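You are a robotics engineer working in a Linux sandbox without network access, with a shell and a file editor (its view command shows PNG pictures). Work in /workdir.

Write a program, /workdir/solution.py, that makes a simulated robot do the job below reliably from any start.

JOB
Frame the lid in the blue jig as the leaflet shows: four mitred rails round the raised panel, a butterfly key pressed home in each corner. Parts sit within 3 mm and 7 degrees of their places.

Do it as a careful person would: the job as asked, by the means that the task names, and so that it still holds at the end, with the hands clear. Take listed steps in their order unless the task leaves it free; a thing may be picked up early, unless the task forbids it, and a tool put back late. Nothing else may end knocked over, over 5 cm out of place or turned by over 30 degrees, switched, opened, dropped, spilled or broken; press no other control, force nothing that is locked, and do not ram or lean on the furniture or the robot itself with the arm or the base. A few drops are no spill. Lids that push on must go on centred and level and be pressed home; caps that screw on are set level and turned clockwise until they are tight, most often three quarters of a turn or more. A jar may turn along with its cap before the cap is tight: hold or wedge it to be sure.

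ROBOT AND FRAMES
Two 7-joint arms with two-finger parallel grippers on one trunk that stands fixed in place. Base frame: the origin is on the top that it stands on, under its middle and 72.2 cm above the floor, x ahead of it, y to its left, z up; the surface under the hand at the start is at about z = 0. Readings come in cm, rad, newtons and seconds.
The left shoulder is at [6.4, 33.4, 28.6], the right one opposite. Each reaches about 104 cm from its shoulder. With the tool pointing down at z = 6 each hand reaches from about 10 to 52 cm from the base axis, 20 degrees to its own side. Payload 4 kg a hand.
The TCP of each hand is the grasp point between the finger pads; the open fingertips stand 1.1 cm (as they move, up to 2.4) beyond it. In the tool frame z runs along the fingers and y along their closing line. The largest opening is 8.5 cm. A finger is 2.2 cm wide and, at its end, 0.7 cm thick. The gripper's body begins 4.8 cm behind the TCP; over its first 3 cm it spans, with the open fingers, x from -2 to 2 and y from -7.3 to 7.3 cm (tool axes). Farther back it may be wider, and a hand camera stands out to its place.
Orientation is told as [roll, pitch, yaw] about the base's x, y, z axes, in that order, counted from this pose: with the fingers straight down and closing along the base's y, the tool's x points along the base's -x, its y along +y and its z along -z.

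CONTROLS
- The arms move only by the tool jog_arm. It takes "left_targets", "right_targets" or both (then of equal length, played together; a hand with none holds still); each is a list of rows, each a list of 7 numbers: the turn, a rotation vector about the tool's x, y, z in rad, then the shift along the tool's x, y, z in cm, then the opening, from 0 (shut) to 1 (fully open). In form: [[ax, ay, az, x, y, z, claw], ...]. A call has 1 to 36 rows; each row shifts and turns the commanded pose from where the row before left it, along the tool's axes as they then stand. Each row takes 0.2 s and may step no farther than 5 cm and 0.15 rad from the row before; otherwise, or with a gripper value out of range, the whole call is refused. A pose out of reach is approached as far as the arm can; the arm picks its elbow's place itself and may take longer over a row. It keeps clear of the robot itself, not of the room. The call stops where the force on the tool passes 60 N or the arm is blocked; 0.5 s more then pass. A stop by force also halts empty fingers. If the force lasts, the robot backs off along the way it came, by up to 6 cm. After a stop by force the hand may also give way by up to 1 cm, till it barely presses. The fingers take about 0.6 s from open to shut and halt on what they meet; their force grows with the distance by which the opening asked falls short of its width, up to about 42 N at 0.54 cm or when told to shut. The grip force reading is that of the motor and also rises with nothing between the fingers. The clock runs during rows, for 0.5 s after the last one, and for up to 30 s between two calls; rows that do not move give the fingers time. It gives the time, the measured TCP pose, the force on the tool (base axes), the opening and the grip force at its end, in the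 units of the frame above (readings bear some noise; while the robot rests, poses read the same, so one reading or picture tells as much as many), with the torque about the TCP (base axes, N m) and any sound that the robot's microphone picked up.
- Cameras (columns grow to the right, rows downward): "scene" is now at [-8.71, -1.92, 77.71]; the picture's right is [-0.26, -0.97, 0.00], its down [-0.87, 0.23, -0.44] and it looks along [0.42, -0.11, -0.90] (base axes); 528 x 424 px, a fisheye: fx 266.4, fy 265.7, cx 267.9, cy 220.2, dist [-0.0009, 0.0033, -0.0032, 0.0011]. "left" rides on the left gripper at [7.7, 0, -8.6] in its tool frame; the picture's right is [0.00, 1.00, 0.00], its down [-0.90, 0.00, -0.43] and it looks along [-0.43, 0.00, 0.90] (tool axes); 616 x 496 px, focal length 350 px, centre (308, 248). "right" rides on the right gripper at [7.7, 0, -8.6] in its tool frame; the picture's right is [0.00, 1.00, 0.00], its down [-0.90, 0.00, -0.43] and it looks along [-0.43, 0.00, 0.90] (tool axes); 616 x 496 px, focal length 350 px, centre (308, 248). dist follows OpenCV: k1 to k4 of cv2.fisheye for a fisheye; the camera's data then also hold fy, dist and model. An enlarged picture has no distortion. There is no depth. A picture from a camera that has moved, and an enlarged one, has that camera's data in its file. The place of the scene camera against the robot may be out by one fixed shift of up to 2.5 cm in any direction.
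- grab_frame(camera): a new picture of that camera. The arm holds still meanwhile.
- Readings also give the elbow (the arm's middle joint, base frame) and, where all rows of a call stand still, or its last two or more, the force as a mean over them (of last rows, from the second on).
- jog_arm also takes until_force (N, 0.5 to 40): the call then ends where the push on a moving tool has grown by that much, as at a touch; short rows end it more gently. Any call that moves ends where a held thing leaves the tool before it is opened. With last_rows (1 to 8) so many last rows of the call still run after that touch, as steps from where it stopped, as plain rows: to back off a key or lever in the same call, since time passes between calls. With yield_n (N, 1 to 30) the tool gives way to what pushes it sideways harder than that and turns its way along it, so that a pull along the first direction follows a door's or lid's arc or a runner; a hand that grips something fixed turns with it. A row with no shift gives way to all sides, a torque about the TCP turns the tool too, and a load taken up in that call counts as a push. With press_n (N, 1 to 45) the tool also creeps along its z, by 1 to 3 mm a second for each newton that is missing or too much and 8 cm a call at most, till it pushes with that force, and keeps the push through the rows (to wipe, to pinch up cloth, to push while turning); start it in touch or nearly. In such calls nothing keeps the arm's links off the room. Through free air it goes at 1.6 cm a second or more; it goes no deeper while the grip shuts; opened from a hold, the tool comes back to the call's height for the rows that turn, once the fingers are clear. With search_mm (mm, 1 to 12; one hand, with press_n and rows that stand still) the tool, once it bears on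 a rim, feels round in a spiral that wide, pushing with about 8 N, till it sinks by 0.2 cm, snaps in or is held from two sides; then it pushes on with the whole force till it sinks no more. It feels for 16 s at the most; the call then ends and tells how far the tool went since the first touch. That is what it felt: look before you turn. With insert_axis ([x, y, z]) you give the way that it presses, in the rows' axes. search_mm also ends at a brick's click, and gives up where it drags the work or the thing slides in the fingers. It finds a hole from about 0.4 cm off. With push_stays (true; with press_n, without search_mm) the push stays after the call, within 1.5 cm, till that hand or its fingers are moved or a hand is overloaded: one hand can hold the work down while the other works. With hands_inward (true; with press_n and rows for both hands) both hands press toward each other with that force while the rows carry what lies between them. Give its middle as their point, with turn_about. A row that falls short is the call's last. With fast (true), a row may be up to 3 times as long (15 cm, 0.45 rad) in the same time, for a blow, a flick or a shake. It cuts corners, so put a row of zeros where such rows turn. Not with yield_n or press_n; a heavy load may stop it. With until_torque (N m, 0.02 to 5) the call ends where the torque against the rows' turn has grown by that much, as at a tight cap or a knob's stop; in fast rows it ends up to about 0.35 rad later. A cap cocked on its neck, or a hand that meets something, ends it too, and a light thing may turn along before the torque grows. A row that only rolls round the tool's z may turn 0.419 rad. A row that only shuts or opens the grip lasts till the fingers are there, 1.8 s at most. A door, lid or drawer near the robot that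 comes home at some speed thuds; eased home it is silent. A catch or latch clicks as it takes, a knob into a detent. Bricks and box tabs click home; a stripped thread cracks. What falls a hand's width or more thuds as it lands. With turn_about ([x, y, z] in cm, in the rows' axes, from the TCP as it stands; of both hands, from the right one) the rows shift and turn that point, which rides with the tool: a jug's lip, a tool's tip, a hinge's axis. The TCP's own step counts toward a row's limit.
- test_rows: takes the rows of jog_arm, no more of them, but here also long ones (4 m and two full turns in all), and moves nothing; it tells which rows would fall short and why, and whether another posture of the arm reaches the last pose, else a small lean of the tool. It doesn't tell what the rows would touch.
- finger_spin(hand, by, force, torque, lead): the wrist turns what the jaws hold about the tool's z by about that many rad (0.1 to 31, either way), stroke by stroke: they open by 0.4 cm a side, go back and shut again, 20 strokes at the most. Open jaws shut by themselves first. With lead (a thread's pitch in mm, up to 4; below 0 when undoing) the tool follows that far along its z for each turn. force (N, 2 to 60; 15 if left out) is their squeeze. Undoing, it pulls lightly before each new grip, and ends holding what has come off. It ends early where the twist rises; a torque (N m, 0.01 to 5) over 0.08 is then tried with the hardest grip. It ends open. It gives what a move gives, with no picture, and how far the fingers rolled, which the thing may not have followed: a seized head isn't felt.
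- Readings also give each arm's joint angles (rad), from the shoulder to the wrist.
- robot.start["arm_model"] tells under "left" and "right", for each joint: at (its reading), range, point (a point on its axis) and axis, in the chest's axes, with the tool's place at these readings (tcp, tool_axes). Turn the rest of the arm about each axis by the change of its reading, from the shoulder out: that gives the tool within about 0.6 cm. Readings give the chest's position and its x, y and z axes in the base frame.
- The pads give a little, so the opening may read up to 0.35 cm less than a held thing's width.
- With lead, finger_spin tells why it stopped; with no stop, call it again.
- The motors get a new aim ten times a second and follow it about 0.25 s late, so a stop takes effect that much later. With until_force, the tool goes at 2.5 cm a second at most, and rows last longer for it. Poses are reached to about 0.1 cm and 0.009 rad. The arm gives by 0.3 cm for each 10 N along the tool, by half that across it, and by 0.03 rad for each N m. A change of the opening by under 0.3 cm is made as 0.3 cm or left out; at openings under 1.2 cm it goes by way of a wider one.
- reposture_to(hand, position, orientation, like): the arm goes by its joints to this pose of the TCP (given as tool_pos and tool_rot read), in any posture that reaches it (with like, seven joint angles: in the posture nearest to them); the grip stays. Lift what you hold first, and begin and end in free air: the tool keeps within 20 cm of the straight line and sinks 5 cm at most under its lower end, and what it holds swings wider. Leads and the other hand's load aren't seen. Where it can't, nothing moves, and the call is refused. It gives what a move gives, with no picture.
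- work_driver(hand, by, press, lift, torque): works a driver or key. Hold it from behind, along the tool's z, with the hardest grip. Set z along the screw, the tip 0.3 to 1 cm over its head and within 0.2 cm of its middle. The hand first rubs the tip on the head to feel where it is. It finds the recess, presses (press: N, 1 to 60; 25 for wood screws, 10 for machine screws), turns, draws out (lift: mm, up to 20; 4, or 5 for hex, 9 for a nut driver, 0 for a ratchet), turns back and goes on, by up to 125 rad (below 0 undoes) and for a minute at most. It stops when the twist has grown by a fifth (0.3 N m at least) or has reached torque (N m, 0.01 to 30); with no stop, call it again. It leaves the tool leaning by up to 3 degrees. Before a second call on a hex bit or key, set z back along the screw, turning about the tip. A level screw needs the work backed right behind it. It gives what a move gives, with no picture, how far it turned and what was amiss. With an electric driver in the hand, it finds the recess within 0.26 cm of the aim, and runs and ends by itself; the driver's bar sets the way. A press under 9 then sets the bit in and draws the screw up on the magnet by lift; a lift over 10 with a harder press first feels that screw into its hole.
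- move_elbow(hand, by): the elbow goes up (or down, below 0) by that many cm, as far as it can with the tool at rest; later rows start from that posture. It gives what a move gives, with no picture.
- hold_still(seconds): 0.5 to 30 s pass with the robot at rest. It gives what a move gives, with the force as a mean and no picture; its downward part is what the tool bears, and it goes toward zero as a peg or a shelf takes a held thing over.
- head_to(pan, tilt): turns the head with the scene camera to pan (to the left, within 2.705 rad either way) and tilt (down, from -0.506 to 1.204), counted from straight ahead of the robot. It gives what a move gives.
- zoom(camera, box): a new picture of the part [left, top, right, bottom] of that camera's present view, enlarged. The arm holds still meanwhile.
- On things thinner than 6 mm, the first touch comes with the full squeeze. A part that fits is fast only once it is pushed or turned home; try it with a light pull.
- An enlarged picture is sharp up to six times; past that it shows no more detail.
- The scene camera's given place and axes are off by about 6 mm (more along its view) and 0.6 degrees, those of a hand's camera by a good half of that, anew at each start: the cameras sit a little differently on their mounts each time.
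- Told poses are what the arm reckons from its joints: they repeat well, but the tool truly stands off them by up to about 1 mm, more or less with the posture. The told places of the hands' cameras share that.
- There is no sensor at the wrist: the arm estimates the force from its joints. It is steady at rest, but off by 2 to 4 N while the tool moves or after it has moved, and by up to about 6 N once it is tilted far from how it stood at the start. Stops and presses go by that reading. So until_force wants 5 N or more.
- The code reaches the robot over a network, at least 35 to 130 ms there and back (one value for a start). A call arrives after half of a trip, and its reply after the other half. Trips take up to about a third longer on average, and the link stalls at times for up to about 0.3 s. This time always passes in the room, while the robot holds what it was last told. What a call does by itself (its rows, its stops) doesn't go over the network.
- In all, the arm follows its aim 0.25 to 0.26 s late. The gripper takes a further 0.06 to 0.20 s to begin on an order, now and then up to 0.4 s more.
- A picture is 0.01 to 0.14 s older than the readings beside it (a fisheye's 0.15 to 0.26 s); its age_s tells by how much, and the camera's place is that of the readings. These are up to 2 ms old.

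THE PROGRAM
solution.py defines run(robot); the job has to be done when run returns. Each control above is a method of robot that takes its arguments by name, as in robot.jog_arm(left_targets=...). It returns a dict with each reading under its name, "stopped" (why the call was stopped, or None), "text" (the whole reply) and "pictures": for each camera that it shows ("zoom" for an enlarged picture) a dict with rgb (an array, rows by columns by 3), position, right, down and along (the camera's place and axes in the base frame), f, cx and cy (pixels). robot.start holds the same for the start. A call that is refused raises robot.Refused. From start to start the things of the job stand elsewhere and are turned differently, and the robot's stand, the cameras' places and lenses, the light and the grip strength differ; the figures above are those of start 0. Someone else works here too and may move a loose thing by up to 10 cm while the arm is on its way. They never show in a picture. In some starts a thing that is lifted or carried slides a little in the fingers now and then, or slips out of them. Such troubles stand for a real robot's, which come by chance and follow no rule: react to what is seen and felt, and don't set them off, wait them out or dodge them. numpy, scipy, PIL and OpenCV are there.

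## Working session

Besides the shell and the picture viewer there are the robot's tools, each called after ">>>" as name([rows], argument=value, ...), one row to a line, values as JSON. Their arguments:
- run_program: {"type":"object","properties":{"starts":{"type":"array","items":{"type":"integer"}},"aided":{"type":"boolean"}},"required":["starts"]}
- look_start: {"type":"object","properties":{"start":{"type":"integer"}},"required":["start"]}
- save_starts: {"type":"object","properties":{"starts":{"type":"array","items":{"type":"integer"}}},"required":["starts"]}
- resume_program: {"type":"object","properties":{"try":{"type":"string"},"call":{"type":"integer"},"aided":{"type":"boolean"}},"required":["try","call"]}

Start 0 reads:
clock: 0.0
left_tool_pos: [53.41, -9.67, 26.09]
left_tool_rot: [0.0, 0.0, -0.002]
left_force: [0.0, 0.0, 0.0]
left_ft_torque: [0.0, 0.0, 0.0]
left_gripper_width: 8.53
left_grasp_force: 0.0
left_joint angles: [0.726, 0.88, -0.012, 0.641, 0.009, 1.621, 2.409]
left_elbow: [30.61, 11.91, 55.41]
right_tool_pos: [36.16, -53.96, 36.57]
right_tool_rot: [0.0, 0.0, 0.0]
right_force: [0.0, 0.0, 0.0]
right_ft_torque: [0.0, 0.0, 0.0]
right_gripper_width: 8.53
right_grasp_force: 0.1
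right_joint angles: [-0.281, 0.127, 0.386, 1.541, -0.047, 1.484, -2.475]
right_elbow: [11.2, -35.09, 70.3]
chest position: [0.01, -0.01, 28.57]
chest axes: [[1.0, -0.0002, 0.0], [0.0002, 1.0, 0.0], [0.0, 0.0, 1.0]]
head pan, tilt: [-0.258, 1.119]
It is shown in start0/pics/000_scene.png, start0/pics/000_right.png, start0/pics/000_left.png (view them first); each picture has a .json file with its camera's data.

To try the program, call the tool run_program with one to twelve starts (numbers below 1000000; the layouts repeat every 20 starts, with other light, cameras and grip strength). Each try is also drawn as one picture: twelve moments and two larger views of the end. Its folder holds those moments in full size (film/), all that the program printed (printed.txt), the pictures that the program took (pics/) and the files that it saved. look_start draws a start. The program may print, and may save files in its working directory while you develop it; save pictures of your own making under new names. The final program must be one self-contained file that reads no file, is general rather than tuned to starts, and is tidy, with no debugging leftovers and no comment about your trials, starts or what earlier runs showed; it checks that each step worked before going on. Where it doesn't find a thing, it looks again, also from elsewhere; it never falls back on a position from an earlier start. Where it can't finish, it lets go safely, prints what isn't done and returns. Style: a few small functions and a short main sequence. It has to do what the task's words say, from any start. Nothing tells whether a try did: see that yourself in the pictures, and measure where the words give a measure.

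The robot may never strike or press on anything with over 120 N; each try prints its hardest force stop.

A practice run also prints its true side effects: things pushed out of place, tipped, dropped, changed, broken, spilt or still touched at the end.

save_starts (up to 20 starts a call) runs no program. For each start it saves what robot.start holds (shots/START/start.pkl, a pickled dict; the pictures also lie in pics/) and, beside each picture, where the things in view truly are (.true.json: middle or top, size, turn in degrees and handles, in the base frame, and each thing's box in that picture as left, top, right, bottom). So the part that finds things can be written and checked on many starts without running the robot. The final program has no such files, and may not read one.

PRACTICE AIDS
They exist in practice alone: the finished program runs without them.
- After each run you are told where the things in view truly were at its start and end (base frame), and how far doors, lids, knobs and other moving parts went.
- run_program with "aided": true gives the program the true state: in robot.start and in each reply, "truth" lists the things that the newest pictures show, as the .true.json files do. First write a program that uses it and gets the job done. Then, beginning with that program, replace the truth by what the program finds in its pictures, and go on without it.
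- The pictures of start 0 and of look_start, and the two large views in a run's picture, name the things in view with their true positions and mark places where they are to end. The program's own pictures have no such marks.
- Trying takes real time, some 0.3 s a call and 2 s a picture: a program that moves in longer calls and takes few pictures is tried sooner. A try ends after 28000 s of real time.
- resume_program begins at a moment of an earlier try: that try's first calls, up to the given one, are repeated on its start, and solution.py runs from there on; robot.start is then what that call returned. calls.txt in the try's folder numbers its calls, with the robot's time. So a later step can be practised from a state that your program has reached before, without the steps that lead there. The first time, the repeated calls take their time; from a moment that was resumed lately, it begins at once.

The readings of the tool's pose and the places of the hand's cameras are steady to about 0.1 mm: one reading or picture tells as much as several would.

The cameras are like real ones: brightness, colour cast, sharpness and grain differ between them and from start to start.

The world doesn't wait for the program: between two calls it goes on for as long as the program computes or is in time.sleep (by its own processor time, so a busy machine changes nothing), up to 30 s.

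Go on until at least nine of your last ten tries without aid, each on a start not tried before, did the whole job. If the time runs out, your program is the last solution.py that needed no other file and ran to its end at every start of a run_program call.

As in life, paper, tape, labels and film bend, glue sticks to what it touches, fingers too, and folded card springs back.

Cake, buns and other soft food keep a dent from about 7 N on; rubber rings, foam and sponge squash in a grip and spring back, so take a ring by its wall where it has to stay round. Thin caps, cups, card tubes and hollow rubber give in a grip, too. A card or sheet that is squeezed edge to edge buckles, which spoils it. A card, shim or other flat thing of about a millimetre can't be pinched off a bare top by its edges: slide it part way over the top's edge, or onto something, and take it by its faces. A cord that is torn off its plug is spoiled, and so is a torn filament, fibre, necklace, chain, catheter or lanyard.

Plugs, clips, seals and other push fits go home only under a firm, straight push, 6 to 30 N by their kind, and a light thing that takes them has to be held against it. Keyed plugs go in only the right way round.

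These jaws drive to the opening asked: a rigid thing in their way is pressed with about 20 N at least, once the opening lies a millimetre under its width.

```bash
cd /workdir; ls -laR . | head -50; cat start0/pics/*.json; nproc; free -g; python3 -c "import cv2, scipy, numpy; print(cv2.__version__, scipy.__version__, numpy.__version__)"
```

```text
.:
total 16
drwxr-xr-x  4 agent agent 4096 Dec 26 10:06 .
drwxr-xr-x 22 root  root  4096 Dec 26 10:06 ..
drwxr-xr-x  2 agent agent 4096 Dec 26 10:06 pics
drwxr-xr-x  3 agent agent 4096 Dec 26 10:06 start0

./pics:
total 8
drwxr-xr-x 2 agent agent 4096 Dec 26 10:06 .
drwxr-xr-x 4 agent agent 4096 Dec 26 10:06 ..

./start0:
total 12
drwxr-xr-x 3 agent agent 4096 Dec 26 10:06 .
drwxr-xr-x 4 agent agent 4096 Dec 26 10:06 ..
drwxr-xr-x 2 agent agent 4096 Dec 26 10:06 pics

./start0/pics:
total 1164
drwxr-xr-x 2 agent agent   4096 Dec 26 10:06 .
drwxr-xr-x 3 agent agent   4096 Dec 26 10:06 ..
-rw-r--r-- 1 agent agent    194 Jan  1  1970 000_left.json
-rw-r--r-- 1 agent agent 412115 Jan  1  1970 000_left.png
-rw-r--r-- 1 agent agent    194 Jan  1  1970 000_right.json
-rw-r--r-- 1 agent agent 428401 Jan  1  1970 000_right.png
-rw-r--r-- 1 agent agent    273 Jan  1  1970 000_scene.json
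-rw-r--r-- 1 agent agent 326795 Jan  1  1970 000_scene.png
{"position": [45.78, -9.55, 34.73], "right": [0.0022, 1.0, -0.0003], "down": [0.9026, -0.0019, 0.4305], "along": [0.4305, -0.0013, -0.9026], "f": 349.5, "cx": 308.0, "cy": 248.0, "age_s": 0.055}{"position": [28.48, -54.03, 45.28], "right": [0.0016, 1.0, 0.0003], "down": [0.9024, -0.0015, 0.4308], "along": [0.4308, -0.0004, -0.9024], "f": 349.5, "cx": 308.0, "cy": 248.0, "age_s": 0.045}{"position": [-8.71, -1.92, 77.71], "right": [-0.2555, -0.9668, 0.0], "down": [-0.8693, 0.2297, -0.4376], "along": [0.4231, -0.1118, -0.8992], "f": 266.4, "cx": 267.9, "cy": 220.2, "fy": 265.7, "dist": [-0.0009, 0.0033, -0.0032, 0.0011], "model": "fisheye", "age_s": 0.158}2
               total        used        free      shared  buff/cache   available
Mem:               3           0           3           0           0           3
Swap:              0           0           0
4.12.0 1.16.1 2.3.5
```

View /workdir/start0/pics/000_scene.png

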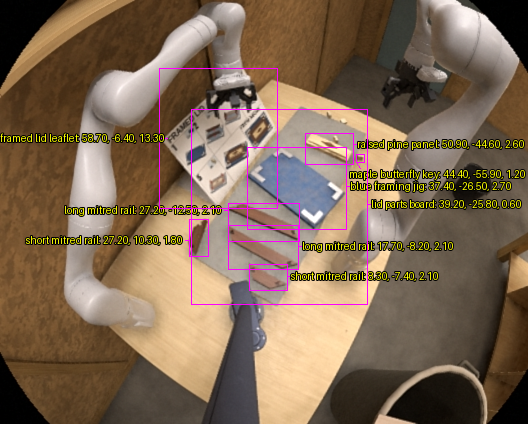

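View /workdir/start0/pics/000_right.png

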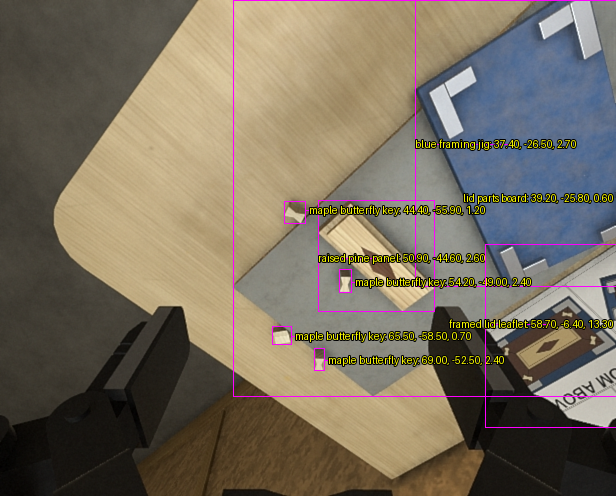

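View /workdir/start0/pics/000_left.png

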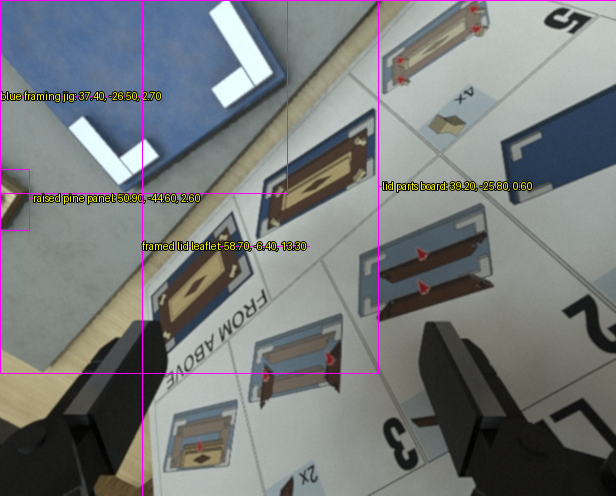

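>>> save_starts(starts=[0,1,2,3,4,5,6,7,8,9,10,11,12,13,14,15,16,17,18,19])

```text
shots/0: start.pkl, pics/000_scene.true.json, pics/000_right.true.json, pics/000_left.true.json
shots/1: start.pkl, pics/000_scene.true.json, pics/000_right.true.json, pics/000_left.true.json
shots/2: start.pkl, pics/000_scene.true.json, pics/000_right.true.json, pics/000_left.true.json
shots/3: start.pkl, pics/000_scene.true.json, pics/000_right.true.json, pics/000_left.true.json
shots/4: start.pkl, pics/000_scene.true.json, pics/000_right.true.json, pics/000_left.true.json
shots/5: start.pkl, pics/000_scene.true.json, pics/000_right.true.json, pics/000_left.true.json
shots/6: start.pkl, pics/000_scene.true.json, pics/000_right.true.json, pics/000_left.true.json
shots/7: start.pkl, pics/000_scene.true.json, pics/000_right.true.json, pics/000_left.true.json
shots/8: start.pkl, pics/000_scene.true.json, pics/000_right.true.json, pics/000_left.true.json
shots/9: start.pkl, pics/000_scene.true.json, pics/000_right.true.json, pics/000_left.true.json
shots/10: start.pkl, pics/000_scene.true.json, pics/000_right.true.json, pics/000_left.true.json
shots/11: start.pkl, pics/000_scene.true.json, pics/000_right.true.json, pics/000_left.true.json
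shots/12: start.pkl, pics/000_scene.true.json, pics/000_right.true.json, pics/000_left.true.json
shots/13: start.pkl, pics/000_scene.true.json, pics/000_right.true.json, pics/000_left.true.json
shots/14: start.pkl, pics/000_scene.true.json, pics/000_right.true.json, pics/000_left.true.json
shots/15: start.pkl, pics/000_scene.true.json, pics/000_right.true.json, pics/000_left.true.json
shots/16: start.pkl, pics/000_scene.true.json, pics/000_right.true.json, pics/000_left.true.json
shots/17: start.pkl, pics/000_scene.true.json, pics/000_right.true.json, pics/000_left.true.json
shots/18: start.pkl, pics/000_scene.true.json, pics/000_right.true.json, pics/000_left.true.json
shots/19: start.pkl, pics/000_scene.true.json, pics/000_right.true.json, pics/000_left.true.json
```

>>> look_start(start=1)

```text
clock: 0.0
left_tool_pos: [54.31, -2.39, 28.57]
left_tool_rot: [0.0, 0.0, 0.0]
left_force: [0.0, 0.0, 0.0]
left_ft_torque: [0.0, 0.0, 0.0]
left_gripper_width: 8.53
left_grasp_force: 0.1
left_joint angles: [0.588, 0.747, -0.106, 0.827, 0.073, 1.569, 2.473]
left_elbow: [30.0, 17.61, 59.5]
right_tool_pos: [46.53, -48.0, 26.09]
right_tool_rot: [0.002, 0.0, -0.002]
right_force: [0.0, 0.0, 0.0]
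right_ft_torque: [0.0, 0.0, 0.0]
right_gripper_width: 8.53
right_grasp_force: 0.0
right_joint angles: [0.202, 0.4, 0.805, 1.621, -0.302, 1.25, -2.485]
right_elbow: [22.6, -30.41, 67.19]
chest position: [0.0, 0.0, 28.59]
chest axes: [[1.0, -0.0002, 0.0], [0.0002, 1.0, 0.0], [0.0, 0.0, 1.0]]
head pan, tilt: [0.016, 1.168]
pictures: runs/002_start1/pics/000_scene.png, runs/002_start1/pics/000_right.png, runs/002_start1/pics/000_left.png
```

```bash
cd /workdir; cat shots/0/pics/000_scene.true.json; echo; cat shots/0/pics/000_right.true.json; echo; python3 -c "
import pickle
s=pickle.load(open('shots/0/start.pkl','rb'))
for k,v in s.items():
    if k=='pictures':
        for c,p in v.items(): print(c,{a:(b if a!='rgb' else b.shape) for a,b in p.items()})
    else: print(k,':',v)
"
```

```text
{"time_s": 0.0, "things": [{"name": "blue framing jig", "centre": [37.4, -26.5, 2.7], "size": [30.0, 18.0, 2.9], "yaw": -148.0, "tilt": 0, "foot_top_z": [1.2, 4.1], "box": [247, 147, 346, 229]}, {"name": "long mitred rail", "centre": [27.2, -12.5, 2.1], "size": [25.0, 3.6, 1.8], "yaw": -131.0, "tilt": 0, "foot_top_z": [1.2, 3.0], "box": [228, 203, 299, 241]}, {"name": "short mitred rail", "centre": [8.3, -7.4, 2.1], "size": [13.0, 3.6, 1.8], "yaw": 45.0, "tilt": 0, "foot_top_z": [1.2, 3.0], "box": [249, 264, 287, 290]}, {"name": "long mitred rail", "centre": [17.7, -8.2, 2.1], "size": [25.0, 3.6, 1.8], "yaw": 45.0, "tilt": 0, "foot_top_z": [1.2, 3.0], "box": [228, 225, 298, 269]}, {"name": "short mitred rail", "centre": [27.2, 10.3, 1.8], "size": [13.0, 3.6, 1.8], "yaw": -26.0, "tilt": 21, "foot_top_z": [-0.5, 4.0], "box": [189, 219, 208, 256]}, {"name": "raised pine panel", "centre": [50.9, -44.6, 2.6], "size": [17.7, 5.7, 2.8], "yaw": 45.0, "tilt": 0, "foot_top_z": [1.2, 4.0], "box":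 [305, 133, 353, 164]}, {"name": "maple butterfly key", "centre": [54.2, -49.0, 2.4], "size": [2.4, 1.4, 2.4], "yaw": -2.0, "tilt": 0, "foot_top_z": [1.2, 3.6]}, {"name": "maple butterfly key", "centre": [44.4, -55.9, 1.2], "size": [2.4, 1.4, 2.4], "yaw": -117.0, "tilt": 0, "foot_top_z": [0.0, 2.4], "box": [356, 154, 364, 162]}, {"name": "maple butterfly key", "centre": [65.5, -58.5, 0.7], "size": [2.4, 1.4, 2.4], "yaw": 11.0, "tilt": 90, "foot_top_z": [0.0, 1.4]}, {"name": "maple butterfly key", "centre": [69.0, -52.5, 2.4], "size": [2.4, 1.4, 2.4], "yaw": 177.0, "tilt": 0, "foot_top_z": [1.2, 3.6]}, {"name": "framed lid leaflet", "centre": [58.7, -6.4, 13.3], "size": [42.0, 19.3, 26.5], "yaw": -45.0, "tilt": 0, "foot_top_z": [0.0, 26.5], "box": [159, 68, 277, 208]}, {"name": "lid parts board", "centre": [39.2, -25.8, 0.6], "size": [80.0, 32.0, 1.2], "yaw": -45.0, "tilt": 0, "foot_top_z": [0.0, 1.2], "box": [191, 109, 367, 304]}]}
{"time_s": 0.0, "things": [{"name": "blue framing jig", "centre": [37.4, -26.5, 2.7], "size": [30.0, 18.0, 2.9], "yaw": -148.0, "tilt": 0, "foot_top_z": [1.2, 4.1], "box": [415, 0, 616, 286]}, {"name": "long mitred rail", "centre": [27.2, -12.5, 2.1], "size": [25.0, 3.6, 1.8], "yaw": -131.0, "tilt": 0, "foot_top_z": [1.2, 3.0]}, {"name": "short mitred rail", "centre": [8.3, -7.4, 2.1], "size": [13.0, 3.6, 1.8], "yaw": 45.0, "tilt": 0, "foot_top_z": [1.2, 3.0]}, {"name": "long mitred rail", "centre": [17.7, -8.2, 2.1], "size": [25.0, 3.6, 1.8], "yaw": 45.0, "tilt": 0, "foot_top_z": [1.2, 3.0]}, {"name": "short mitred rail", "centre": [27.2, 10.3, 1.8], "size": [13.0, 3.6, 1.8], "yaw": -26.0, "tilt": 21, "foot_top_z": [-0.5, 4.0]}, {"name": "raised pine panel", "centre": [50.9, -44.6, 2.6], "size": [17.7, 5.7, 2.8], "yaw": 45.0, "tilt": 0, "foot_top_z":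 [1.2, 4.0], "box": [318, 200, 434, 311]}, {"name": "maple butterfly key", "centre": [54.2, -49.0, 2.4], "size": [2.4, 1.4, 2.4], "yaw": -2.0, "tilt": 0, "foot_top_z": [1.2, 3.6], "box": [339, 269, 351, 292]}, {"name": "maple butterfly key", "centre": [44.4, -55.9, 1.2], "size": [2.4, 1.4, 2.4], "yaw": -117.0, "tilt": 0, "foot_top_z": [0.0, 2.4], "box": [284, 201, 305, 223]}, {"name": "maple butterfly key", "centre": [65.5, -58.5, 0.7], "size": [2.4, 1.4, 2.4], "yaw": 11.0, "tilt": 90, "foot_top_z": [0.0, 1.4], "box": [272, 326, 291, 344]}, {"name": "maple butterfly key", "centre": [69.0, -52.5, 2.4], "size": [2.4, 1.4, 2.4], "yaw": 177.0, "tilt": 0, "foot_top_z": [1.2, 3.6], "box": [314, 348, 324, 370]}, {"name": "framed lid leaflet", "centre": [58.7, -6.4, 13.3], "size": [42.0, 19.3, 26.5], "yaw": -45.0, "tilt": 0, "foot_top_z": [0.0, 26.5], "box": [485, 244, 616, 427]}, {"name": "lid parts board", "centre": [39.2, -25.8, 0.6], "size": [80.0, 32.0, 1.2], "yaw": -45.0, "tilt": 0, "foot_top_z": [0.0, 1.2], "box": [233, 0, 616, 396]}]}
stopped : None
text : clock: 0.0
left_tool_pos: [53.41, -9.67, 26.09]
left_tool_rot: [0.0, 0.0, -0.002]
left_force: [0.0, 0.0, 0.0]
left_ft_torque: [0.0, 0.0, 0.0]
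left_gripper_width: 8.53
left_grasp_force: 0.0
left_joint angles: [0.726, 0.88, -0.012, 0.641, 0.009, 1.621, 2.409]
left_elbow: [30.61, 11.91, 55.41]
right_tool_pos: [36.16, -53.96, 36.57]
right_tool_rot: [0.0, 0.0, 0.0]
right_force: [0.0, 0.0, 0.0]
right_ft_torque: [0.0, 0.0, 0.0]
right_gripper_width: 8.53
right_grasp_force: 0.1
right_joint angles: [-0.281, 0.127, 0.386, 1.541, -0.047, 1.484, -2.475]
right_elbow: [11.2, -35.09, 70.3]
chest position: [0.01, -0.01, 28.57]
chest axes: [[1.0, -0.0002, 0.0], [0.0002, 1.0, 0.0], [0.0, 0.0, 1.0]]
head pan, tilt: [-0.258, 1.119]
clock : 0.0
left_tool_pos : [53.41, -9.67, 26.09]
left_tool_rot : [0.0, 0.0, -0.002]
left_force : [0.0, 0.0, 0.0]
left_ft_torque : [0.0, 0.0, 0.0]
left_gripper_width : 8.53
left_grasp_force : 0.0
left_joint angles : [0.726, 0.88, -0.012, 0.641, 0.009, 1.621, 2.409]
left_elbow : [30.61, 11.91, 55.41]
right_tool_pos : [36.16, -53.96, 36.57]
right_tool_rot : [0.0, 0.0, 0.0]
right_force : [0.0, 0.0, 0.0]
right_ft_torque : [0.0, 0.0, 0.0]
right_gripper_width : 8.53
right_grasp_force : 0.1
right_joint angles : [-0.281, 0.127, 0.386, 1.541, -0.047, 1.484, -2.475]
right_elbow : [11.2, -35.09, 70.3]
chest position : [0.01, -0.01, 28.57]
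chest axes : [[1.0, -0.0002, 0.0], [0.0002, 1.0, 0.0], [0.0, 0.0, 1.0]]
head pan, tilt : [-0.258, 1.119]
scene {'position': array([-8.71, -1.92, 77.71]), 'right': array([-0.2555, -0.9668,  0.    ]), 'down': array([-0.8693,  0.2297, -0.4376]), 'along': array([ 0.4231, -0.1118, -0.8992]), 'f': 266.4, 'cx': 267.9, 'cy': 220.2, 'fy': 265.7, 'dist': array([-0.0009,  0.0033, -0.0032,  0.0011]), 'model': 'fisheye', 'age_s': 0.158, 'rgb': (424, 528, 3)}
right {'position': array([ 28.48, -54.03,  45.28]), 'right': array([1.6e-03, 1.0e+00, 3.0e-04]), 'down': array([ 0.9024, -0.0015,  0.4308]), 'along': array([ 4.308e-01, -4.000e-04, -9.024e-01]), 'f': 349.5, 'cx': 308.0, 'cy': 248.0, 'age_s': 0.045, 'rgb': (496, 616, 3)}
left {'position': array([45.78, -9.55, 34.73]), 'right': array([ 2.2e-03,  1.0e+00, -3.0e-04]), 'down': array([ 0.9026, -0.0019,  0.4305]), 'along': array([ 0.4305, -0.0013, -0.9026]), 'f': 349.5, 'cx': 308.0, 'cy': 248.0, 'age_s': 0.055, 'rgb': (496, 616, 3)}
arm_model : {'left': {'at': [0.72641, 0.87877, -0.01222, 0.64123, 0.00873, 1.62141, 2.40855], 'range': [[-3.05433, 3.05433], [-2.19911, 2.19911], [-3.05433, 3.05433], [0.03491, 2.53073], [-3.05433, 3.05433], [-2.04204, 2.04204], [-3.05433, 3.05433]], 'point': [[6.0, 33.0, -12.83], [6.36, 33.4, 0.0], [18.89, 23.12, 13.43], [30.57, 11.89, 26.86], [45.61, -2.52, 27.92], [53.45, -9.62, 28.46], [53.43, -9.64, 11.71]], 'axis': [[0.0, 0.0, -1.0], [0.6642, 0.7476, 0.0], [0.5756, -0.5114, 0.6381], [0.67, 0.7423, -0.0094], [0.7417, -0.6688, 0.0507], [0.6697, 0.7427, -0.0007], [-0.0004, -0.0005, -1.0]], 'slides': [False, False, False, False, False, False, False], 'tcp': [53.43, -9.65, -2.49], 'tool_axes': [[-1.0, 0.0007, 0.0004], [0.0007, 1.0, -0.0005], [-0.0004, -0.0005, -1.0]]}, 'right': {'at': [-0.28065, 0.12689, 0.38554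, 1.54043, -0.04782, 1.48388, -2.474], 'range': [[-3.05433, 3.05433], [-2.19911, 2.19911], [-3.05433, 3.05433], [0.03491, 2.53073], [-3.05433, 3.05433], [-2.04204, 2.04204], [-3.05433, 3.05433]], 'point': [[6.0, -33.0, -12.83], [5.85, -33.52, 0.0], [8.23, -34.87, 20.87], [11.18, -35.1, 41.71], [27.88, -47.45, 39.86], [36.18, -53.97, 38.94], [36.19, -53.96, 22.19]], 'axis': [[0.0, 0.0, 1.0], [0.2769, 0.9609, 0.0], [-0.1216, 0.035, -0.992], [0.6151, 0.787, -0.0476], [-0.7824, 0.6167, 0.0872], [0.619, 0.7854, 0.0], [0.0003, -0.0002, 1.0]], 'slides': [False, False, False, False, False, False, False], 'tcp': [36.18, -53.95, 7.99], 'tool_axes': [[-1.0, -0.0001, 0.0003], [-0.0001, 1.0, 0.0002], [-0.0003, 0.0002, -1.0]]}}
```

View /workdir/runs/002_start1/pics/000_scene.png

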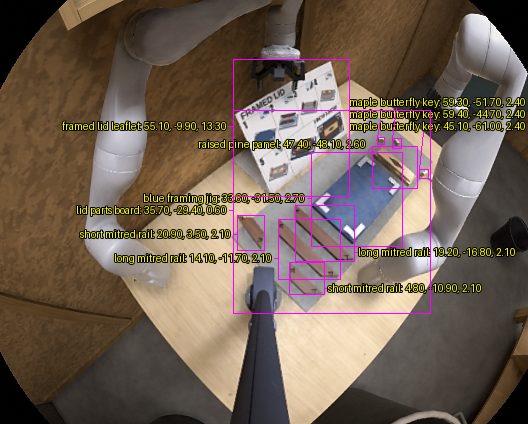

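```bash
cd /workdir; cat > tab.py <<'E'
import json,pickle,glob
for s in range(20):
    st=pickle.load(open(f'shots/{s}/start.pkl','rb'))
    print('==',s,st['left_tool_pos'],st['right_tool_pos'],st['head pan, tilt'],st['chest position'], st['pictures']['left']['f'], st['pictures']['left']['rgb'].shape)
    seen=[]
    for c in ['scene','left','right']:
        for t in json.load(open(f'shots/{s}/pics/000_{c}.true.json'))['things']:
            k=(t['name'],tuple(t['centre']))
            if k in seen: continue
            seen.append(k)
            print('  ',t['name'][:16].ljust(16),t['centre'],t['size'],t['yaw'],t['tilt'], {a:b for a,b in t.items() if a not in('name','centre','size','yaw','tilt','foot_top_z','box')} or '')
E
python3 tab.py
```

```text
== 0 [53.41, -9.67, 26.09] [36.16, -53.96, 36.57] [-0.258, 1.119] [0.01, -0.01, 28.57] 349.5 (496, 616, 3)
   blue framing jig [37.4, -26.5, 2.7] [30.0, 18.0, 2.9] -148.0 0 
   long mitred rail [27.2, -12.5, 2.1] [25.0, 3.6, 1.8] -131.0 0 
   short mitred rai [8.3, -7.4, 2.1] [13.0, 3.6, 1.8] 45.0 0 
   long mitred rail [17.7, -8.2, 2.1] [25.0, 3.6, 1.8] 45.0 0 
   short mitred rai [27.2, 10.3, 1.8] [13.0, 3.6, 1.8] -26.0 21 
   raised pine pane [50.9, -44.6, 2.6] [17.7, 5.7, 2.8] 45.0 0 
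   maple butterfly  [54.2, -49.0, 2.4] [2.4, 1.4, 2.4] -2.0 0 
   maple butterfly  [44.4, -55.9, 1.2] [2.4, 1.4, 2.4] -117.0 0 
   maple butterfly  [65.5, -58.5, 0.7] [2.4, 1.4, 2.4] 11.0 90 
   maple butterfly  [69.0, -52.5, 2.4] [2.4, 1.4, 2.4] 177.0 0 
   framed lid leafl [58.7, -6.4, 13.3] [42.0, 19.3, 26.5] -45.0 0 
   lid parts board  [39.2, -25.8, 0.6] [80.0, 32.0, 1.2] -45.0 0 
== 1 [54.31, -2.39, 28.57] [46.53, -48.0, 26.09] [0.016, 1.168] [0.0, 0.0, 28.59] 349.5 (496, 616, 3)
   blue framing jig [33.6, -31.5, 2.7] [30.0, 18.0, 2.9] -45.0 0 
   long mitred rail [19.2, -16.8, 2.1] [25.0, 3.6, 1.8] 45.0 0 
   short mitred rai [4.8, -10.9, 2.1] [13.0, 3.6, 1.8] 45.0 0 
   long mitred rail [14.1, -11.7, 2.1] [25.0, 3.6, 1.8] 45.0 0 
   short mitred rai [20.9, 3.5, 2.1] [13.0, 3.6, 1.8] -143.0 0 
   raised pine pane [47.4, -48.1, 2.6] [17.7, 5.7, 2.8] 45.0 0 
   maple butterfly  [44.6, -65.5, 0.7] [2.4, 1.4, 2.4] -32.0 90 
   maple butterfly  [45.1, -61.0, 2.4] [2.4, 1.4, 2.4] 121.0 0 
   maple butterfly  [59.4, -44.7, 2.4] [2.4, 1.4, 2.4] 86.0 0 
   maple butterfly  [59.3, -51.7, 2.4] [2.4, 1.4, 2.4] -157.0 0 
   framed lid leafl [55.1, -9.9, 13.3] [42.0, 19.3, 26.5] -45.0 0 
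   lid parts board  [35.7, -29.4, 0.6] [80.0, 32.0, 1.2] -45.0 0 
== 2 [37.59, -0.79, 25.94] [42.81, -61.84, 25.93] [-0.267, 1.201] [-0.02, -0.01, 28.57] 349.5 (496, 616, 3)
   blue framing jig [40.7, -24.4, 2.7] [30.0, 18.0, 2.9] -45.0 0 
   long mitred rail [26.3, -9.8, 2.1] [25.0, 3.6, 1.8] 45.0 0 
   short mitred rai [11.9, -3.8, 2.1] [13.0, 3.6, 1.8] 45.0 0 
   long mitred rail [21.2, -4.7, 2.1] [25.0, 3.6, 1.8] 45.0 0 
   short mitred rai [29.6, 13.4, 2.1] [13.0, 3.6, 1.8] -38.0 0 
   raised pine pane [54.4, -41.0, 2.6] [17.7, 5.7, 2.8] 45.0 0 
   maple butterfly  [63.9, -56.7, 2.4] [2.4, 1.4, 2.4] -111.0 0 
   maple butterfly  [51.4, -56.9, 1.2] [2.4, 1.4, 2.4] -75.0 0 
   maple butterfly  [70.8, -45.3, 2.4] [2.4, 1.4, 2.4] 54.0 0 
   maple butterfly  [66.5, -39.8, 2.4] [2.4, 1.4, 2.4] -175.0 0 
   framed lid leafl [62.7, -3.4, 13.3] [42.0, 19.3, 26.5] -45.0 0 
   lid parts board  [42.8, -22.3, 0.6] [80.0, 32.0, 1.2] -45.0 0 
== 3 [54.29, -1.14, 33.01] [42.97, -61.84, 27.8] [-0.552, 1.189] [-0.0, -0.01, 28.6] 349.5 (496, 616, 3)
   blue framing jig [39.1, -24.8, 2.6] [30.0, 18.0, 2.9] 44.0 0 
   long mitred rail [29.8, -13.3, 2.1] [25.0, 3.6, 1.8] 45.0 0 
   short mitred rai [15.4, -7.4, 2.1] [13.0, 3.6, 1.8] 45.0 0 
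   long mitred rail [24.7, -8.2, 2.1] [25.0, 3.6, 1.8] 45.0 0 
   short mitred rai [23.0, 9.3, 1.8] [13.0, 3.6, 1.8] 9.0 17 
   raised pine pane [58.0, -44.6, 2.6] [17.7, 5.7, 2.8] 45.0 0 
   maple butterfly  [61.9, -63.7, 2.4] [2.4, 1.4, 2.4] 176.0 0 
   maple butterfly  [67.2, -55.9, 2.4] [2.4, 1.4, 2.4] -90.0 0 
   maple butterfly  [71.8, -45.1, 2.4] [2.4, 1.4, 2.4] -112.0 0 
   maple butterfly  [64.3, -46.1, 2.4] [2.4, 1.4, 2.4] 77.0 0 
   framed lid leafl [65.7, -6.4, 13.3] [42.0, 19.3, 26.5] -45.0 0 
   lid parts board  [46.3, -25.8, 0.6] [80.0, 32.0, 1.2] -45.0 0 
== 4 [54.3, -0.61, 34.83] [31.59, -48.51, 26.07] [-0.016, 1.18] [0.0, -0.01, 28.61] 349.5 (496, 616, 3)
   blue framing jig [40.7, -24.4, 2.7] [30.0, 18.0, 2.9] -45.0 0 
   long mitred rail [26.3, -9.8, 2.1] [25.0, 3.6, 1.8] 45.0 0 
   short mitred rai [11.9, -3.8, 2.1] [13.0, 3.6, 1.8] 45.0 0 
   long mitred rail [21.2, -4.7, 2.1] [25.0, 3.6, 1.8] 45.0 0 
   short mitred rai [26.2, 15.2, 2.1] [13.0, 3.6, 1.8] -116.0 0 
   raised pine pane [54.4, -41.0, 2.6] [17.7, 5.7, 2.8] 45.0 0 
   maple butterfly  [63.7, -62.0, 1.2] [2.4, 1.4, 2.4] -81.0 0 
   maple butterfly  [55.0, -51.5, 2.4] [2.4, 1.4, 2.4] -18.0 0 
   maple butterfly  [64.3, -40.4, 2.4] [2.4, 1.4, 2.4] 106.0 0 
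   maple butterfly  [72.5, -44.4, 2.4] [2.4, 1.4, 2.4] 37.0 0 
   framed lid leafl [62.2, -2.9, 13.3] [42.0, 19.3, 26.5] -45.0 0 
   lid parts board  [42.8, -22.3, 0.6] [80.0, 32.0, 1.2] -45.0 0 
== 5 [54.29, -2.58, 30.54] [41.69, -44.95, 33.74] [-0.539, 1.012] [0.01, 0.01, 28.56] 349.5 (496, 616, 3)
   blue framing jig [43.8, -27.8, 2.7] [30.0, 18.0, 2.9] 48.0 0 
   long mitred rail [26.3, -9.8, 2.1] [25.0, 3.6, 1.8] 45.0 0 
   short mitred rai [11.9, -3.8, 2.1] [13.0, 3.6, 1.8] 45.0 0 
   long mitred rail [21.2, -4.7, 2.1] [25.0, 3.6, 1.8] 45.0 0 
   short mitred rai [23.2, 7.5, 2.1] [13.0, 3.6, 1.8] 45.0 0 
   raised pine pane [49.0, -46.0, 2.6] [17.7, 5.7, 2.8] -144.0 0 
   maple butterfly  [54.6, -55.4, 2.4] [2.4, 1.4, 2.4] -43.0 0 
   maple butterfly  [56.3, -51.9, 2.4] [2.4, 1.4, 2.4] -63.0 0 
   maple butterfly  [67.4, -38.6, 2.4] [2.4, 1.4, 2.4] 157.0 0 
   maple butterfly  [62.8, -42.6, 2.4] [2.4, 1.4, 2.4] 86.0 0 
   framed lid leafl [61.3, -2.4, 13.3] [42.0, 19.3, 26.5] -45.0 0 
   lid parts board  [42.8, -22.3, 0.6] [80.0, 32.0, 1.2] -45.0 0 
== 6 [53.91, -6.51, 31.28] [39.53, -45.73, 30.11] [-0.401, 1.201] [0.01, 0.02, 28.58] 349.5 (496, 616, 3)
   blue framing jig [39.1, -22.8, 2.7] [30.0, 18.0, 2.9] 46.0 0 
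   long mitred rail [26.3, -9.8, 2.1] [25.0, 3.6, 1.8] 45.0 0 
   short mitred rai [11.9, -3.8, 2.1] [13.0, 3.6, 1.8] 45.0 0 
   long mitred rail [21.2, -4.7, 2.1] [25.0, 3.6, 1.8] 45.0 0 
   short mitred rai [21.4, 11.9, 2.1] [13.0, 3.6, 1.8] -154.0 0 
   raised pine pane [45.3, -51.0, 2.2] [17.7, 5.7, 2.8] 146.0 10 
   maple butterfly  [60.0, -53.5, 2.4] [2.4, 1.4, 2.4] 73.0 0 
   maple butterfly  [61.1, -57.9, 2.4] [2.4, 1.4, 2.4] 62.0 0 
   maple butterfly  [65.1, -41.4, 2.4] [2.4, 1.4, 2.4] -128.0 0 
   maple butterfly  [76.5, -48.7, 0.7] [2.4, 1.4, 2.4] -143.0 90 
   framed lid leafl [62.2, -2.9, 13.3] [42.0, 19.3, 26.5] -45.0 0 
   lid parts board  [42.8, -22.3, 0.6] [80.0, 32.0, 1.2] -45.0 0 
== 7 [37.23, -5.46, 27.05] [44.13, -51.78, 27.22] [-0.73, 1.201] [0.01, 0.01, 28.57] 349.5 (496, 616, 3)
   blue framing jig [40.7, -24.4, 2.7] [30.0, 18.0, 2.9] -45.0 0 
   long mitred rail [26.3, -9.8, 2.1] [25.0, 3.6, 1.8] 45.0 0 
   short mitred rai [11.9, -3.8, 2.1] [13.0, 3.6, 1.8] 45.0 0 
   long mitred rail [23.1, -1.6, 2.1] [25.0, 3.6, 1.8] 50.0 0 
   short mitred rai [17.1, 9.6, 2.0] [13.0, 3.6, 1.8] 102.0 14 
   raised pine pane [51.3, -42.7, 2.6] [17.7, 5.7, 2.8] -144.0 0 
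   maple butterfly  [68.4, -57.9, 1.2] [2.4, 1.4, 2.4] 81.0 90 
   maple butterfly  [65.0, -59.5, 1.2] [2.4, 1.4, 2.4] -98.0 0 
   maple butterfly  [72.9, -46.5, 2.4] [2.4, 1.4, 2.4] 149.0 0 
   maple butterfly  [72.5, -54.3, 0.7] [2.4, 1.4, 2.4] 35.0 90 
   framed lid leafl [62.2, -2.9, 13.3] [42.0, 19.3, 26.5] -45.0 0 
   lid parts board  [42.8, -22.3, 0.6] [80.0, 32.0, 1.2] -45.0 0 
== 8 [37.56, -0.87, 25.88] [43.19, -45.5, 35.78] [-0.4, 0.791] [0.0, -0.03, 28.57] 349.5 (496, 616, 3)
   blue framing jig [37.1, -27.9, 2.7] [30.0, 18.0, 2.9] -45.0 0 
   long mitred rail [23.4, -12.4, 2.1] [25.0, 3.6, 1.8] -142.0 0 
   short mitred rai [8.3, -7.4, 2.1] [13.0, 3.6, 1.8] 45.0 0 
   long mitred rail [17.7, -8.2, 2.1] [25.0, 3.6, 1.8] 45.0 0 
   short mitred rai [23.1, 13.6, 2.0] [13.0, 3.6, 1.8] 3.0 18 
   raised pine pane [50.9, -44.6, 2.6] [17.7, 5.7, 2.8] 45.0 0 
   maple butterfly  [59.0, -57.4, 2.4] [2.4, 1.4, 2.4] 10.0 0 
   maple butterfly  [59.9, -63.7, 1.2] [2.4, 1.4, 2.4] 47.0 0 
   maple butterfly  [69.0, -50.4, 2.4] [2.4, 1.4, 2.4] 18.0 0 
   maple butterfly  [58.9, -45.2, 2.4] [2.4, 1.4, 2.4] 116.0 0 
   framed lid leafl [58.7, -6.4, 13.3] [42.0, 19.3, 26.5] -45.0 0 
   lid parts board  [39.2, -25.8, 0.6] [80.0, 32.0, 1.2] -45.0 0 
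== 9 [54.27, -3.37, 28.19] [43.75, -56.53, 35.16] [-0.508, 0.768] [-0.01, -0.02, 28.59] 349.5 (496, 616, 3)
   blue framing jig [40.7, -24.4, 2.7] [30.0, 18.0, 2.9] -45.0 0 
   long mitred rail [26.3, -9.8, 2.1] [25.0, 3.6, 1.8] 45.0 0 
   short mitred rai [24.7, -29.9, 1.5] [13.0, 3.6, 1.8] 145.0 17 
   long mitred rail [21.2, -4.7, 2.1] [25.0, 3.6, 1.8] 45.0 0 
   short mitred rai [17.3, 8.7, 2.1] [13.0, 3.6, 1.8] -21.0 0 
   raised pine pane [50.5, -44.3, 2.6] [17.7, 5.7, 2.8] -128.0 0 
   maple butterfly  [63.4, -63.0, 0.7] [2.4, 1.4, 2.4] -125.0 90 
   maple butterfly  [57.0, -57.1, 2.4] [2.4, 1.4, 2.4] 24.0 0 
   maple butterfly  [71.5, -42.4, 2.4] [2.4, 1.4, 2.4] -131.0 0 
   maple butterfly  [68.3, -49.5, 2.4] [2.4, 1.4, 2.4] -44.0 0 
   framed lid leafl [62.2, -2.9, 13.3] [42.0, 19.3, 26.5] -45.0 0 
   lid parts board  [42.8, -22.3, 0.6] [80.0, 32.0, 1.2] -45.0 0 
== 10 [45.94, 0.45, 23.59] [40.13, -48.2, 33.94] [-0.059, 1.133] [-0.01, 0.0, 28.6] 349.5 (496, 616, 3)
   blue framing jig [39.9, -21.0, 2.7] [30.0, 18.0, 2.9] 36.0 0 
   long mitred rail [26.3, -9.8, 2.1] [25.0, 3.6, 1.8] 45.0 0 
   short mitred rai [11.9, -3.8, 2.1] [13.0, 3.6, 1.8] 45.0 0 
   long mitred rail [21.2, -4.7, 2.1] [25.0, 3.6, 1.8] 45.0 0 
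   short mitred rai [27.7, 15.1, 2.1] [13.0, 3.6, 1.8] -25.0 0 
   raised pine pane [46.9, -40.4, 2.6] [17.7, 5.7, 2.8] -141.0 0 
   maple butterfly  [69.7, -58.6, 1.2] [2.4, 1.4, 2.4] 50.0 0 
   maple butterfly  [58.3, -56.2, 2.4] [2.4, 1.4, 2.4] -4.0 0 
   maple butterfly  [69.1, -37.7, 2.4] [2.4, 1.4, 2.4] -178.0 0 
   maple butterfly  [69.8, -51.7, 2.4] [2.4, 1.4, 2.4] 165.0 0 
   framed lid leafl [61.4, -2.0, 13.3] [42.0, 19.3, 26.5] -45.0 0 
   lid parts board  [42.8, -22.3, 0.6] [80.0, 32.0, 1.2] -45.0 0 
== 11 [54.34, -0.1, 33.2] [39.28, -48.67, 36.17] [-0.332, 0.778] [0.01, 0.01, 28.59] 349.5 (496, 616, 3)
   blue framing jig [44.2, -27.9, 2.7] [30.0, 18.0, 2.9] -45.0 0 
   long mitred rail [29.8, -13.3, 2.1] [25.0, 3.6, 1.8] 45.0 0 
   short mitred rai [15.4, -7.4, 2.1] [13.0, 3.6, 1.8] 45.0 0 
   long mitred rail [24.7, -8.2, 2.1] [25.0, 3.6, 1.8] 45.0 0 
   short mitred rai [23.4, 8.2, 2.1] [13.0, 3.6, 1.8] -35.0 12 
   raised pine pane [58.0, -44.6, 2.6] [17.7, 5.7, 2.8] 45.0 0 
   maple butterfly  [57.2, -62.7, 1.2] [2.4, 1.4, 2.4] -124.0 0 
   maple butterfly  [61.6, -60.4, 2.4] [2.4, 1.4, 2.4] 45.0 0 
   maple butterfly  [74.4, -50.5, 2.4] [2.4, 1.4, 2.4] -147.0 0 
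   maple butterfly  [65.0, -50.3, 2.4] [2.4, 1.4, 2.4] -175.0 0 
   framed lid leafl [65.7, -6.4, 13.3] [42.0, 19.3, 26.5] -45.0 0 
   lid parts board  [46.3, -25.8, 0.6] [80.0, 32.0, 1.2] -45.0 0 
== 12 [37.43, -3.7, 27.53] [45.73, -59.86, 25.59] [-0.606, 1.157] [-0.02, -0.0, 28.58] 349.5 (496, 616, 3)
   blue framing jig [42.9, -31.3, 2.7] [30.0, 18.0, 2.9] -7.0 0 
   long mitred rail [22.8, -13.3, 2.1] [25.0, 3.6, 1.8] 45.0 0 
   short mitred rai [8.3, -7.4, 2.1] [13.0, 3.6, 1.8] 45.0 0 
   long mitred rail [20.2, -7.3, 2.1] [25.0, 3.6, 1.8] -133.0 0 
   short mitred rai [16.6, 7.3, 2.1] [13.0, 3.6, 1.8] -86.0 0 
   raised pine pane [52.6, -57.4, 2.6] [17.7, 5.7, 2.8] -139.0 0 
   maple butterfly  [63.0, -56.8, 2.4] [2.4, 1.4, 2.4] 109.0 0 
   maple butterfly  [40.9, -55.8, 1.2] [2.4, 1.4, 2.4] -61.0 0 
   maple butterfly  [62.6, -41.4, 2.4] [2.4, 1.4, 2.4] -179.0 0 
   maple butterfly  [60.7, -47.3, 2.4] [2.4, 1.4, 2.4] 105.0 0 
   framed lid leafl [58.7, -6.4, 13.3] [42.0, 19.3, 26.5] -45.0 0 
   lid parts board  [39.2, -25.8, 0.6] [80.0, 32.0, 1.2] -45.0 0 
== 13 [45.22, -8.55, 23.65] [40.54, -51.22, 29.22] [-0.487, 1.201] [-0.0, -0.0, 28.6] 349.5 (496, 616, 3)
   blue framing jig [38.3, -27.0, 2.7] [30.0, 18.0, 2.9] 127.0 0 
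   long mitred rail [22.8, -13.3, 2.1] [25.0, 3.6, 1.8] 45.0 0 
   short mitred rai [8.3, -7.4, 2.1] [13.0, 3.6, 1.8] 45.0 0 
   long mitred rail [17.7, -8.2, 2.1] [25.0, 3.6, 1.8] 45.0 0 
   short mitred rai [29.2, 8.1, 1.9] [13.0, 3.6, 1.8] 169.0 12 
   raised pine pane [50.9, -44.6, 2.6] [17.7, 5.7, 2.8] 45.0 0 
   maple butterfly  [53.9, -60.8, 2.4] [2.4, 1.4, 2.4] 32.0 0 
   maple butterfly  [64.4, -63.9, 1.2] [2.4, 1.4, 2.4] -58.0 0 
   maple butterfly  [63.5, -44.3, 2.4] [2.4, 1.4, 2.4] 88.0 0 
   maple butterfly  [68.0, -50.8, 2.4] [2.4, 1.4, 2.4] -133.0 0 
   framed lid leafl [58.7, -6.4, 13.3] [42.0, 19.3, 26.5] -45.0 0 
   lid parts board  [39.2, -25.8, 0.6] [80.0, 32.0, 1.2] -45.0 0 
== 14 [53.96, -6.39, 30.64] [47.19, -53.5, 25.71] [-0.215, 1.201] [0.0, 0.02, 28.58] 349.5 (496, 616, 3)
   blue framing jig [40.7, -24.4, 2.7] [30.0, 18.0, 2.9] -45.0 0 
   long mitred rail [26.3, -9.8, 2.1] [25.0, 3.6, 1.8] 45.0 0 
   short mitred rai [11.9, -3.8, 2.1] [13.0, 3.6, 1.8] 45.0 0 
   long mitred rail [21.2, -4.7, 2.1] [25.0, 3.6, 1.8] 45.0 0 
   short mitred rai [26.3, 15.1, 2.1] [13.0, 3.6, 1.8] -94.0 0 
   raised pine pane [54.4, -41.0, 2.6] [17.7, 5.7, 2.8] 45.0 0 
   maple butterfly  [63.6, -52.8, 2.4] [2.4, 1.4, 2.4] -39.0 0 
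   maple butterfly  [65.0, -61.4, 1.2] [2.4, 1.4, 2.4] 19.0 0 
   maple butterfly  [72.3, -54.8, 0.7] [2.4, 1.4, 2.4] -133.0 90 
   maple butterfly  [69.1, -46.9, 2.4] [2.4, 1.4, 2.4] -40.0 0 
   framed lid leafl [62.2, -2.8, 13.3] [42.0, 19.3, 26.5] -45.0 0 
   lid parts board  [42.8, -22.3, 0.6] [80.0, 32.0, 1.2] -45.0 0 
== 15 [37.36, -4.29, 25.72] [37.1, -50.58, 33.92] [-0.597, 1.201] [-0.0, 0.0, 28.59] 349.5 (496, 616, 3)
   blue framing jig [40.7, -24.4, 2.7] [30.0, 18.0, 2.9] -45.0 0 
   long mitred rail [26.3, -9.8, 2.1] [25.0, 3.6, 1.8] 45.0 0 
   short mitred rai [11.9, -3.8, 2.1] [13.0, 3.6, 1.8] 45.0 0 
   long mitred rail [22.1, -2.9, 2.1] [25.0, 3.6, 1.8] -140.0 0 
   short mitred rai [18.6, 9.0, 2.1] [13.0, 3.6, 1.8] 109.0 0 
   raised pine pane [54.4, -41.0, 2.6] [17.7, 5.7, 2.8] 45.0 0 
   maple butterfly  [54.9, -54.9, 2.4] [2.4, 1.4, 2.4] 12.0 0 
   maple butterfly  [50.3, -56.2, 1.2] [2.4, 1.4, 2.4] -80.0 0 
   maple butterfly  [63.8, -41.8, 2.4] [2.4, 1.4, 2.4] 126.0 0 
   maple butterfly  [71.3, -41.1, 2.4] [2.4, 1.4, 2.4] 94.0 0 
   framed lid leafl [62.2, -2.9, 13.3] [42.0, 19.3, 26.5] -44.0 0 
   lid parts board  [42.8, -22.3, 0.6] [80.0, 32.0, 1.2] -45.0 0 
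== 16 [37.51, -3.05, 25.96] [35.81, -51.48, 33.33] [-0.161, 1.171] [-0.01, -0.02, 28.6] 349.5 (496, 616, 3)
   blue framing jig [42.1, -24.2, 2.7] [30.0, 18.0, 2.9] 8.0 0 
   long mitred rail [26.3, -9.8, 2.1] [25.0, 3.6, 1.8] 45.0 0 
   short mitred rai [11.9, -3.8, 2.1] [13.0, 3.6, 1.8] 45.0 0 
   long mitred rail [21.2, -4.7, 2.1] [25.0, 3.6, 1.8] 45.0 0 
   short mitred rai [33.0, 12.1, 1.8] [13.0, 3.6, 1.8] 1.0 15 
   raised pine pane [54.4, -41.0, 2.6] [17.7, 5.7, 2.8] 45.0 0 
   maple butterfly  [52.0, -51.1, 2.4] [2.4, 1.4, 2.4] -123.0 0 
   maple butterfly  [57.8, -62.5, 1.2] [2.4, 1.4, 2.4] 110.0 0 
   maple butterfly  [71.2, -53.6, 0.7] [2.4, 1.4, 2.4] 167.0 90 
   maple butterfly  [68.6, -47.1, 2.4] [2.4, 1.4, 2.4] -87.0 0 
   framed lid leafl [62.2, -2.9, 13.3] [42.0, 19.3, 26.5] -45.0 0 
   lid parts board  [42.8, -22.3, 0.6] [80.0, 32.0, 1.2] -45.0 0 
== 17 [37.57, -0.25, 26.11] [42.54, -46.14, 27.48] [-0.442, 1.124] [-0.01, 0.0, 28.57] 349.5 (496, 616, 3)
   blue framing jig [40.7, -24.4, 2.7] [30.0, 18.0, 2.9] -45.0 0 
   long mitred rail [26.3, -9.8, 2.1] [25.0, 3.6, 1.8] 45.0 0 
   short mitred rai [27.4, -35.1, 0.9] [13.0, 3.6, 1.8] -12.0 0 
   long mitred rail [21.2, -4.7, 2.1] [25.0, 3.6, 1.8] 45.0 0 
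   short mitred rai [27.6, 16.2, 2.0] [13.0, 3.6, 1.8] -133.0 11 
   raised pine pane [60.8, -62.3, 2.4] [17.7, 5.7, 2.8] -109.0 10 
   maple butterfly  [46.4, -54.6, 1.2] [2.4, 1.4, 2.4] -148.0 0 
   maple butterfly  [49.6, -54.0, 0.7] [2.4, 1.4, 2.4] -61.0 90 
   maple butterfly  [65.8, -44.5, 2.4] [2.4, 1.4, 2.4] 145.0 0 
   maple butterfly  [72.8, -44.3, 2.4] [2.4, 1.4, 2.4] -118.0 0 
   framed lid leafl [62.2, -2.8, 13.3] [42.0, 19.3, 26.5] -45.0 0 
   lid parts board  [42.8, -22.3, 0.6] [80.0, 32.0, 1.2] -45.0 0 
== 18 [53.87, -7.17, 33.4] [42.21, -55.41, 34.98] [-0.691, 1.121] [0.0, 0.0, 28.57] 349.5 (496, 616, 3)
   blue framing jig [44.2, -27.9, 2.7] [30.0, 18.0, 2.9] -45.0 0 
   long mitred rail [29.8, -13.3, 2.1] [25.0, 3.6, 1.8] 45.0 0 
   short mitred rai [15.4, -7.4, 2.1] [13.0, 3.6, 1.8] 45.0 0 
   long mitred rail [33.2, -0.1, 2.1] [25.0, 3.6, 1.8] 37.0 0 
   short mitred rai [29.3, 13.1, 2.1] [13.0, 3.6, 1.8] 3.0 0 
   raised pine pane [58.0, -44.6, 2.6] [17.7, 5.7, 2.8] 45.0 0 
   maple butterfly  [61.4, -59.5, 2.4] [2.4, 1.4, 2.4] -132.0 0 
   maple butterfly  [55.0, -62.0, 0.7] [2.4, 1.4, 2.4] 151.0 90 
   maple butterfly  [70.0, -41.3, 2.4] [2.4, 1.4, 2.4] 164.0 0 
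   maple butterfly  [71.0, -51.4, 2.4] [2.4, 1.4, 2.4] -148.0 0 
   framed lid leafl [65.7, -6.4, 13.3] [42.0, 19.3, 26.5] -45.0 0 
   lid parts board  [46.3, -25.8, 0.6] [80.0, 32.0, 1.2] -45.0 0 
== 19 [37.25, -5.1, 27.95] [43.09, -61.69, 30.74] [-0.382, 0.984] [0.01, 0.0, 28.58] 349.5 (496, 616, 3)
   blue framing jig [37.1, -27.9, 2.7] [30.0, 18.0, 2.9] -45.0 0 
   long mitred rail [25.9, -12.9, 2.1] [25.0, 3.6, 1.8] 46.0 0 
   short mitred rai [8.3, -7.4, 2.1] [13.0, 3.6, 1.8] 45.0 0 
   long mitred rail [17.7, -8.2, 2.1] [25.0, 3.6, 1.8] 45.0 0 
   short mitred rai [26.1, 11.6, 1.6] [13.0, 3.6, 1.8] -45.0 29 
   raised pine pane [41.2, -52.2, 2.5] [17.7, 5.7, 2.8] 40.0 7 
   maple butterfly  [62.7, -57.2, 2.4] [2.4, 1.4, 2.4] -78.0 0 
   maple butterfly  [60.2, -48.2, 2.4] [2.4, 1.4, 2.4] -144.0 0 
   maple butterfly  [65.3, -52.6, 2.4] [2.4, 1.4, 2.4] 15.0 0 
   framed lid leafl [58.7, -6.4, 13.3] [42.0, 19.3, 26.5] -45.0 0 
   lid parts board  [39.2, -25.8, 0.6] [80.0, 32.0, 1.2] -45.0 0 
```

```bash
cd /workdir; mkdir -p view; cat > mont.py <<'E'
import pickle,cv2,numpy as np
for g in range(2):
    ims=[pickle.load(open(f'shots/{s}/start.pkl','rb'))['pictures']['scene']['rgb'] for s in range(g*10,g*10+10)]
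    ims=[cv2.resize(i[40:360,100:480],None,fx=1.05,fy=1.05) for i in ims]
    ims+= [ims[0]*0]*2
    m=np.vstack([np.hstack(ims[r*4:r*4+4]) for r in range(3)])
    cv2.imwrite(f'view/scenes{g}.png',m[...,::-1])
E
python3 mont.py
```

```text
(no output)
```

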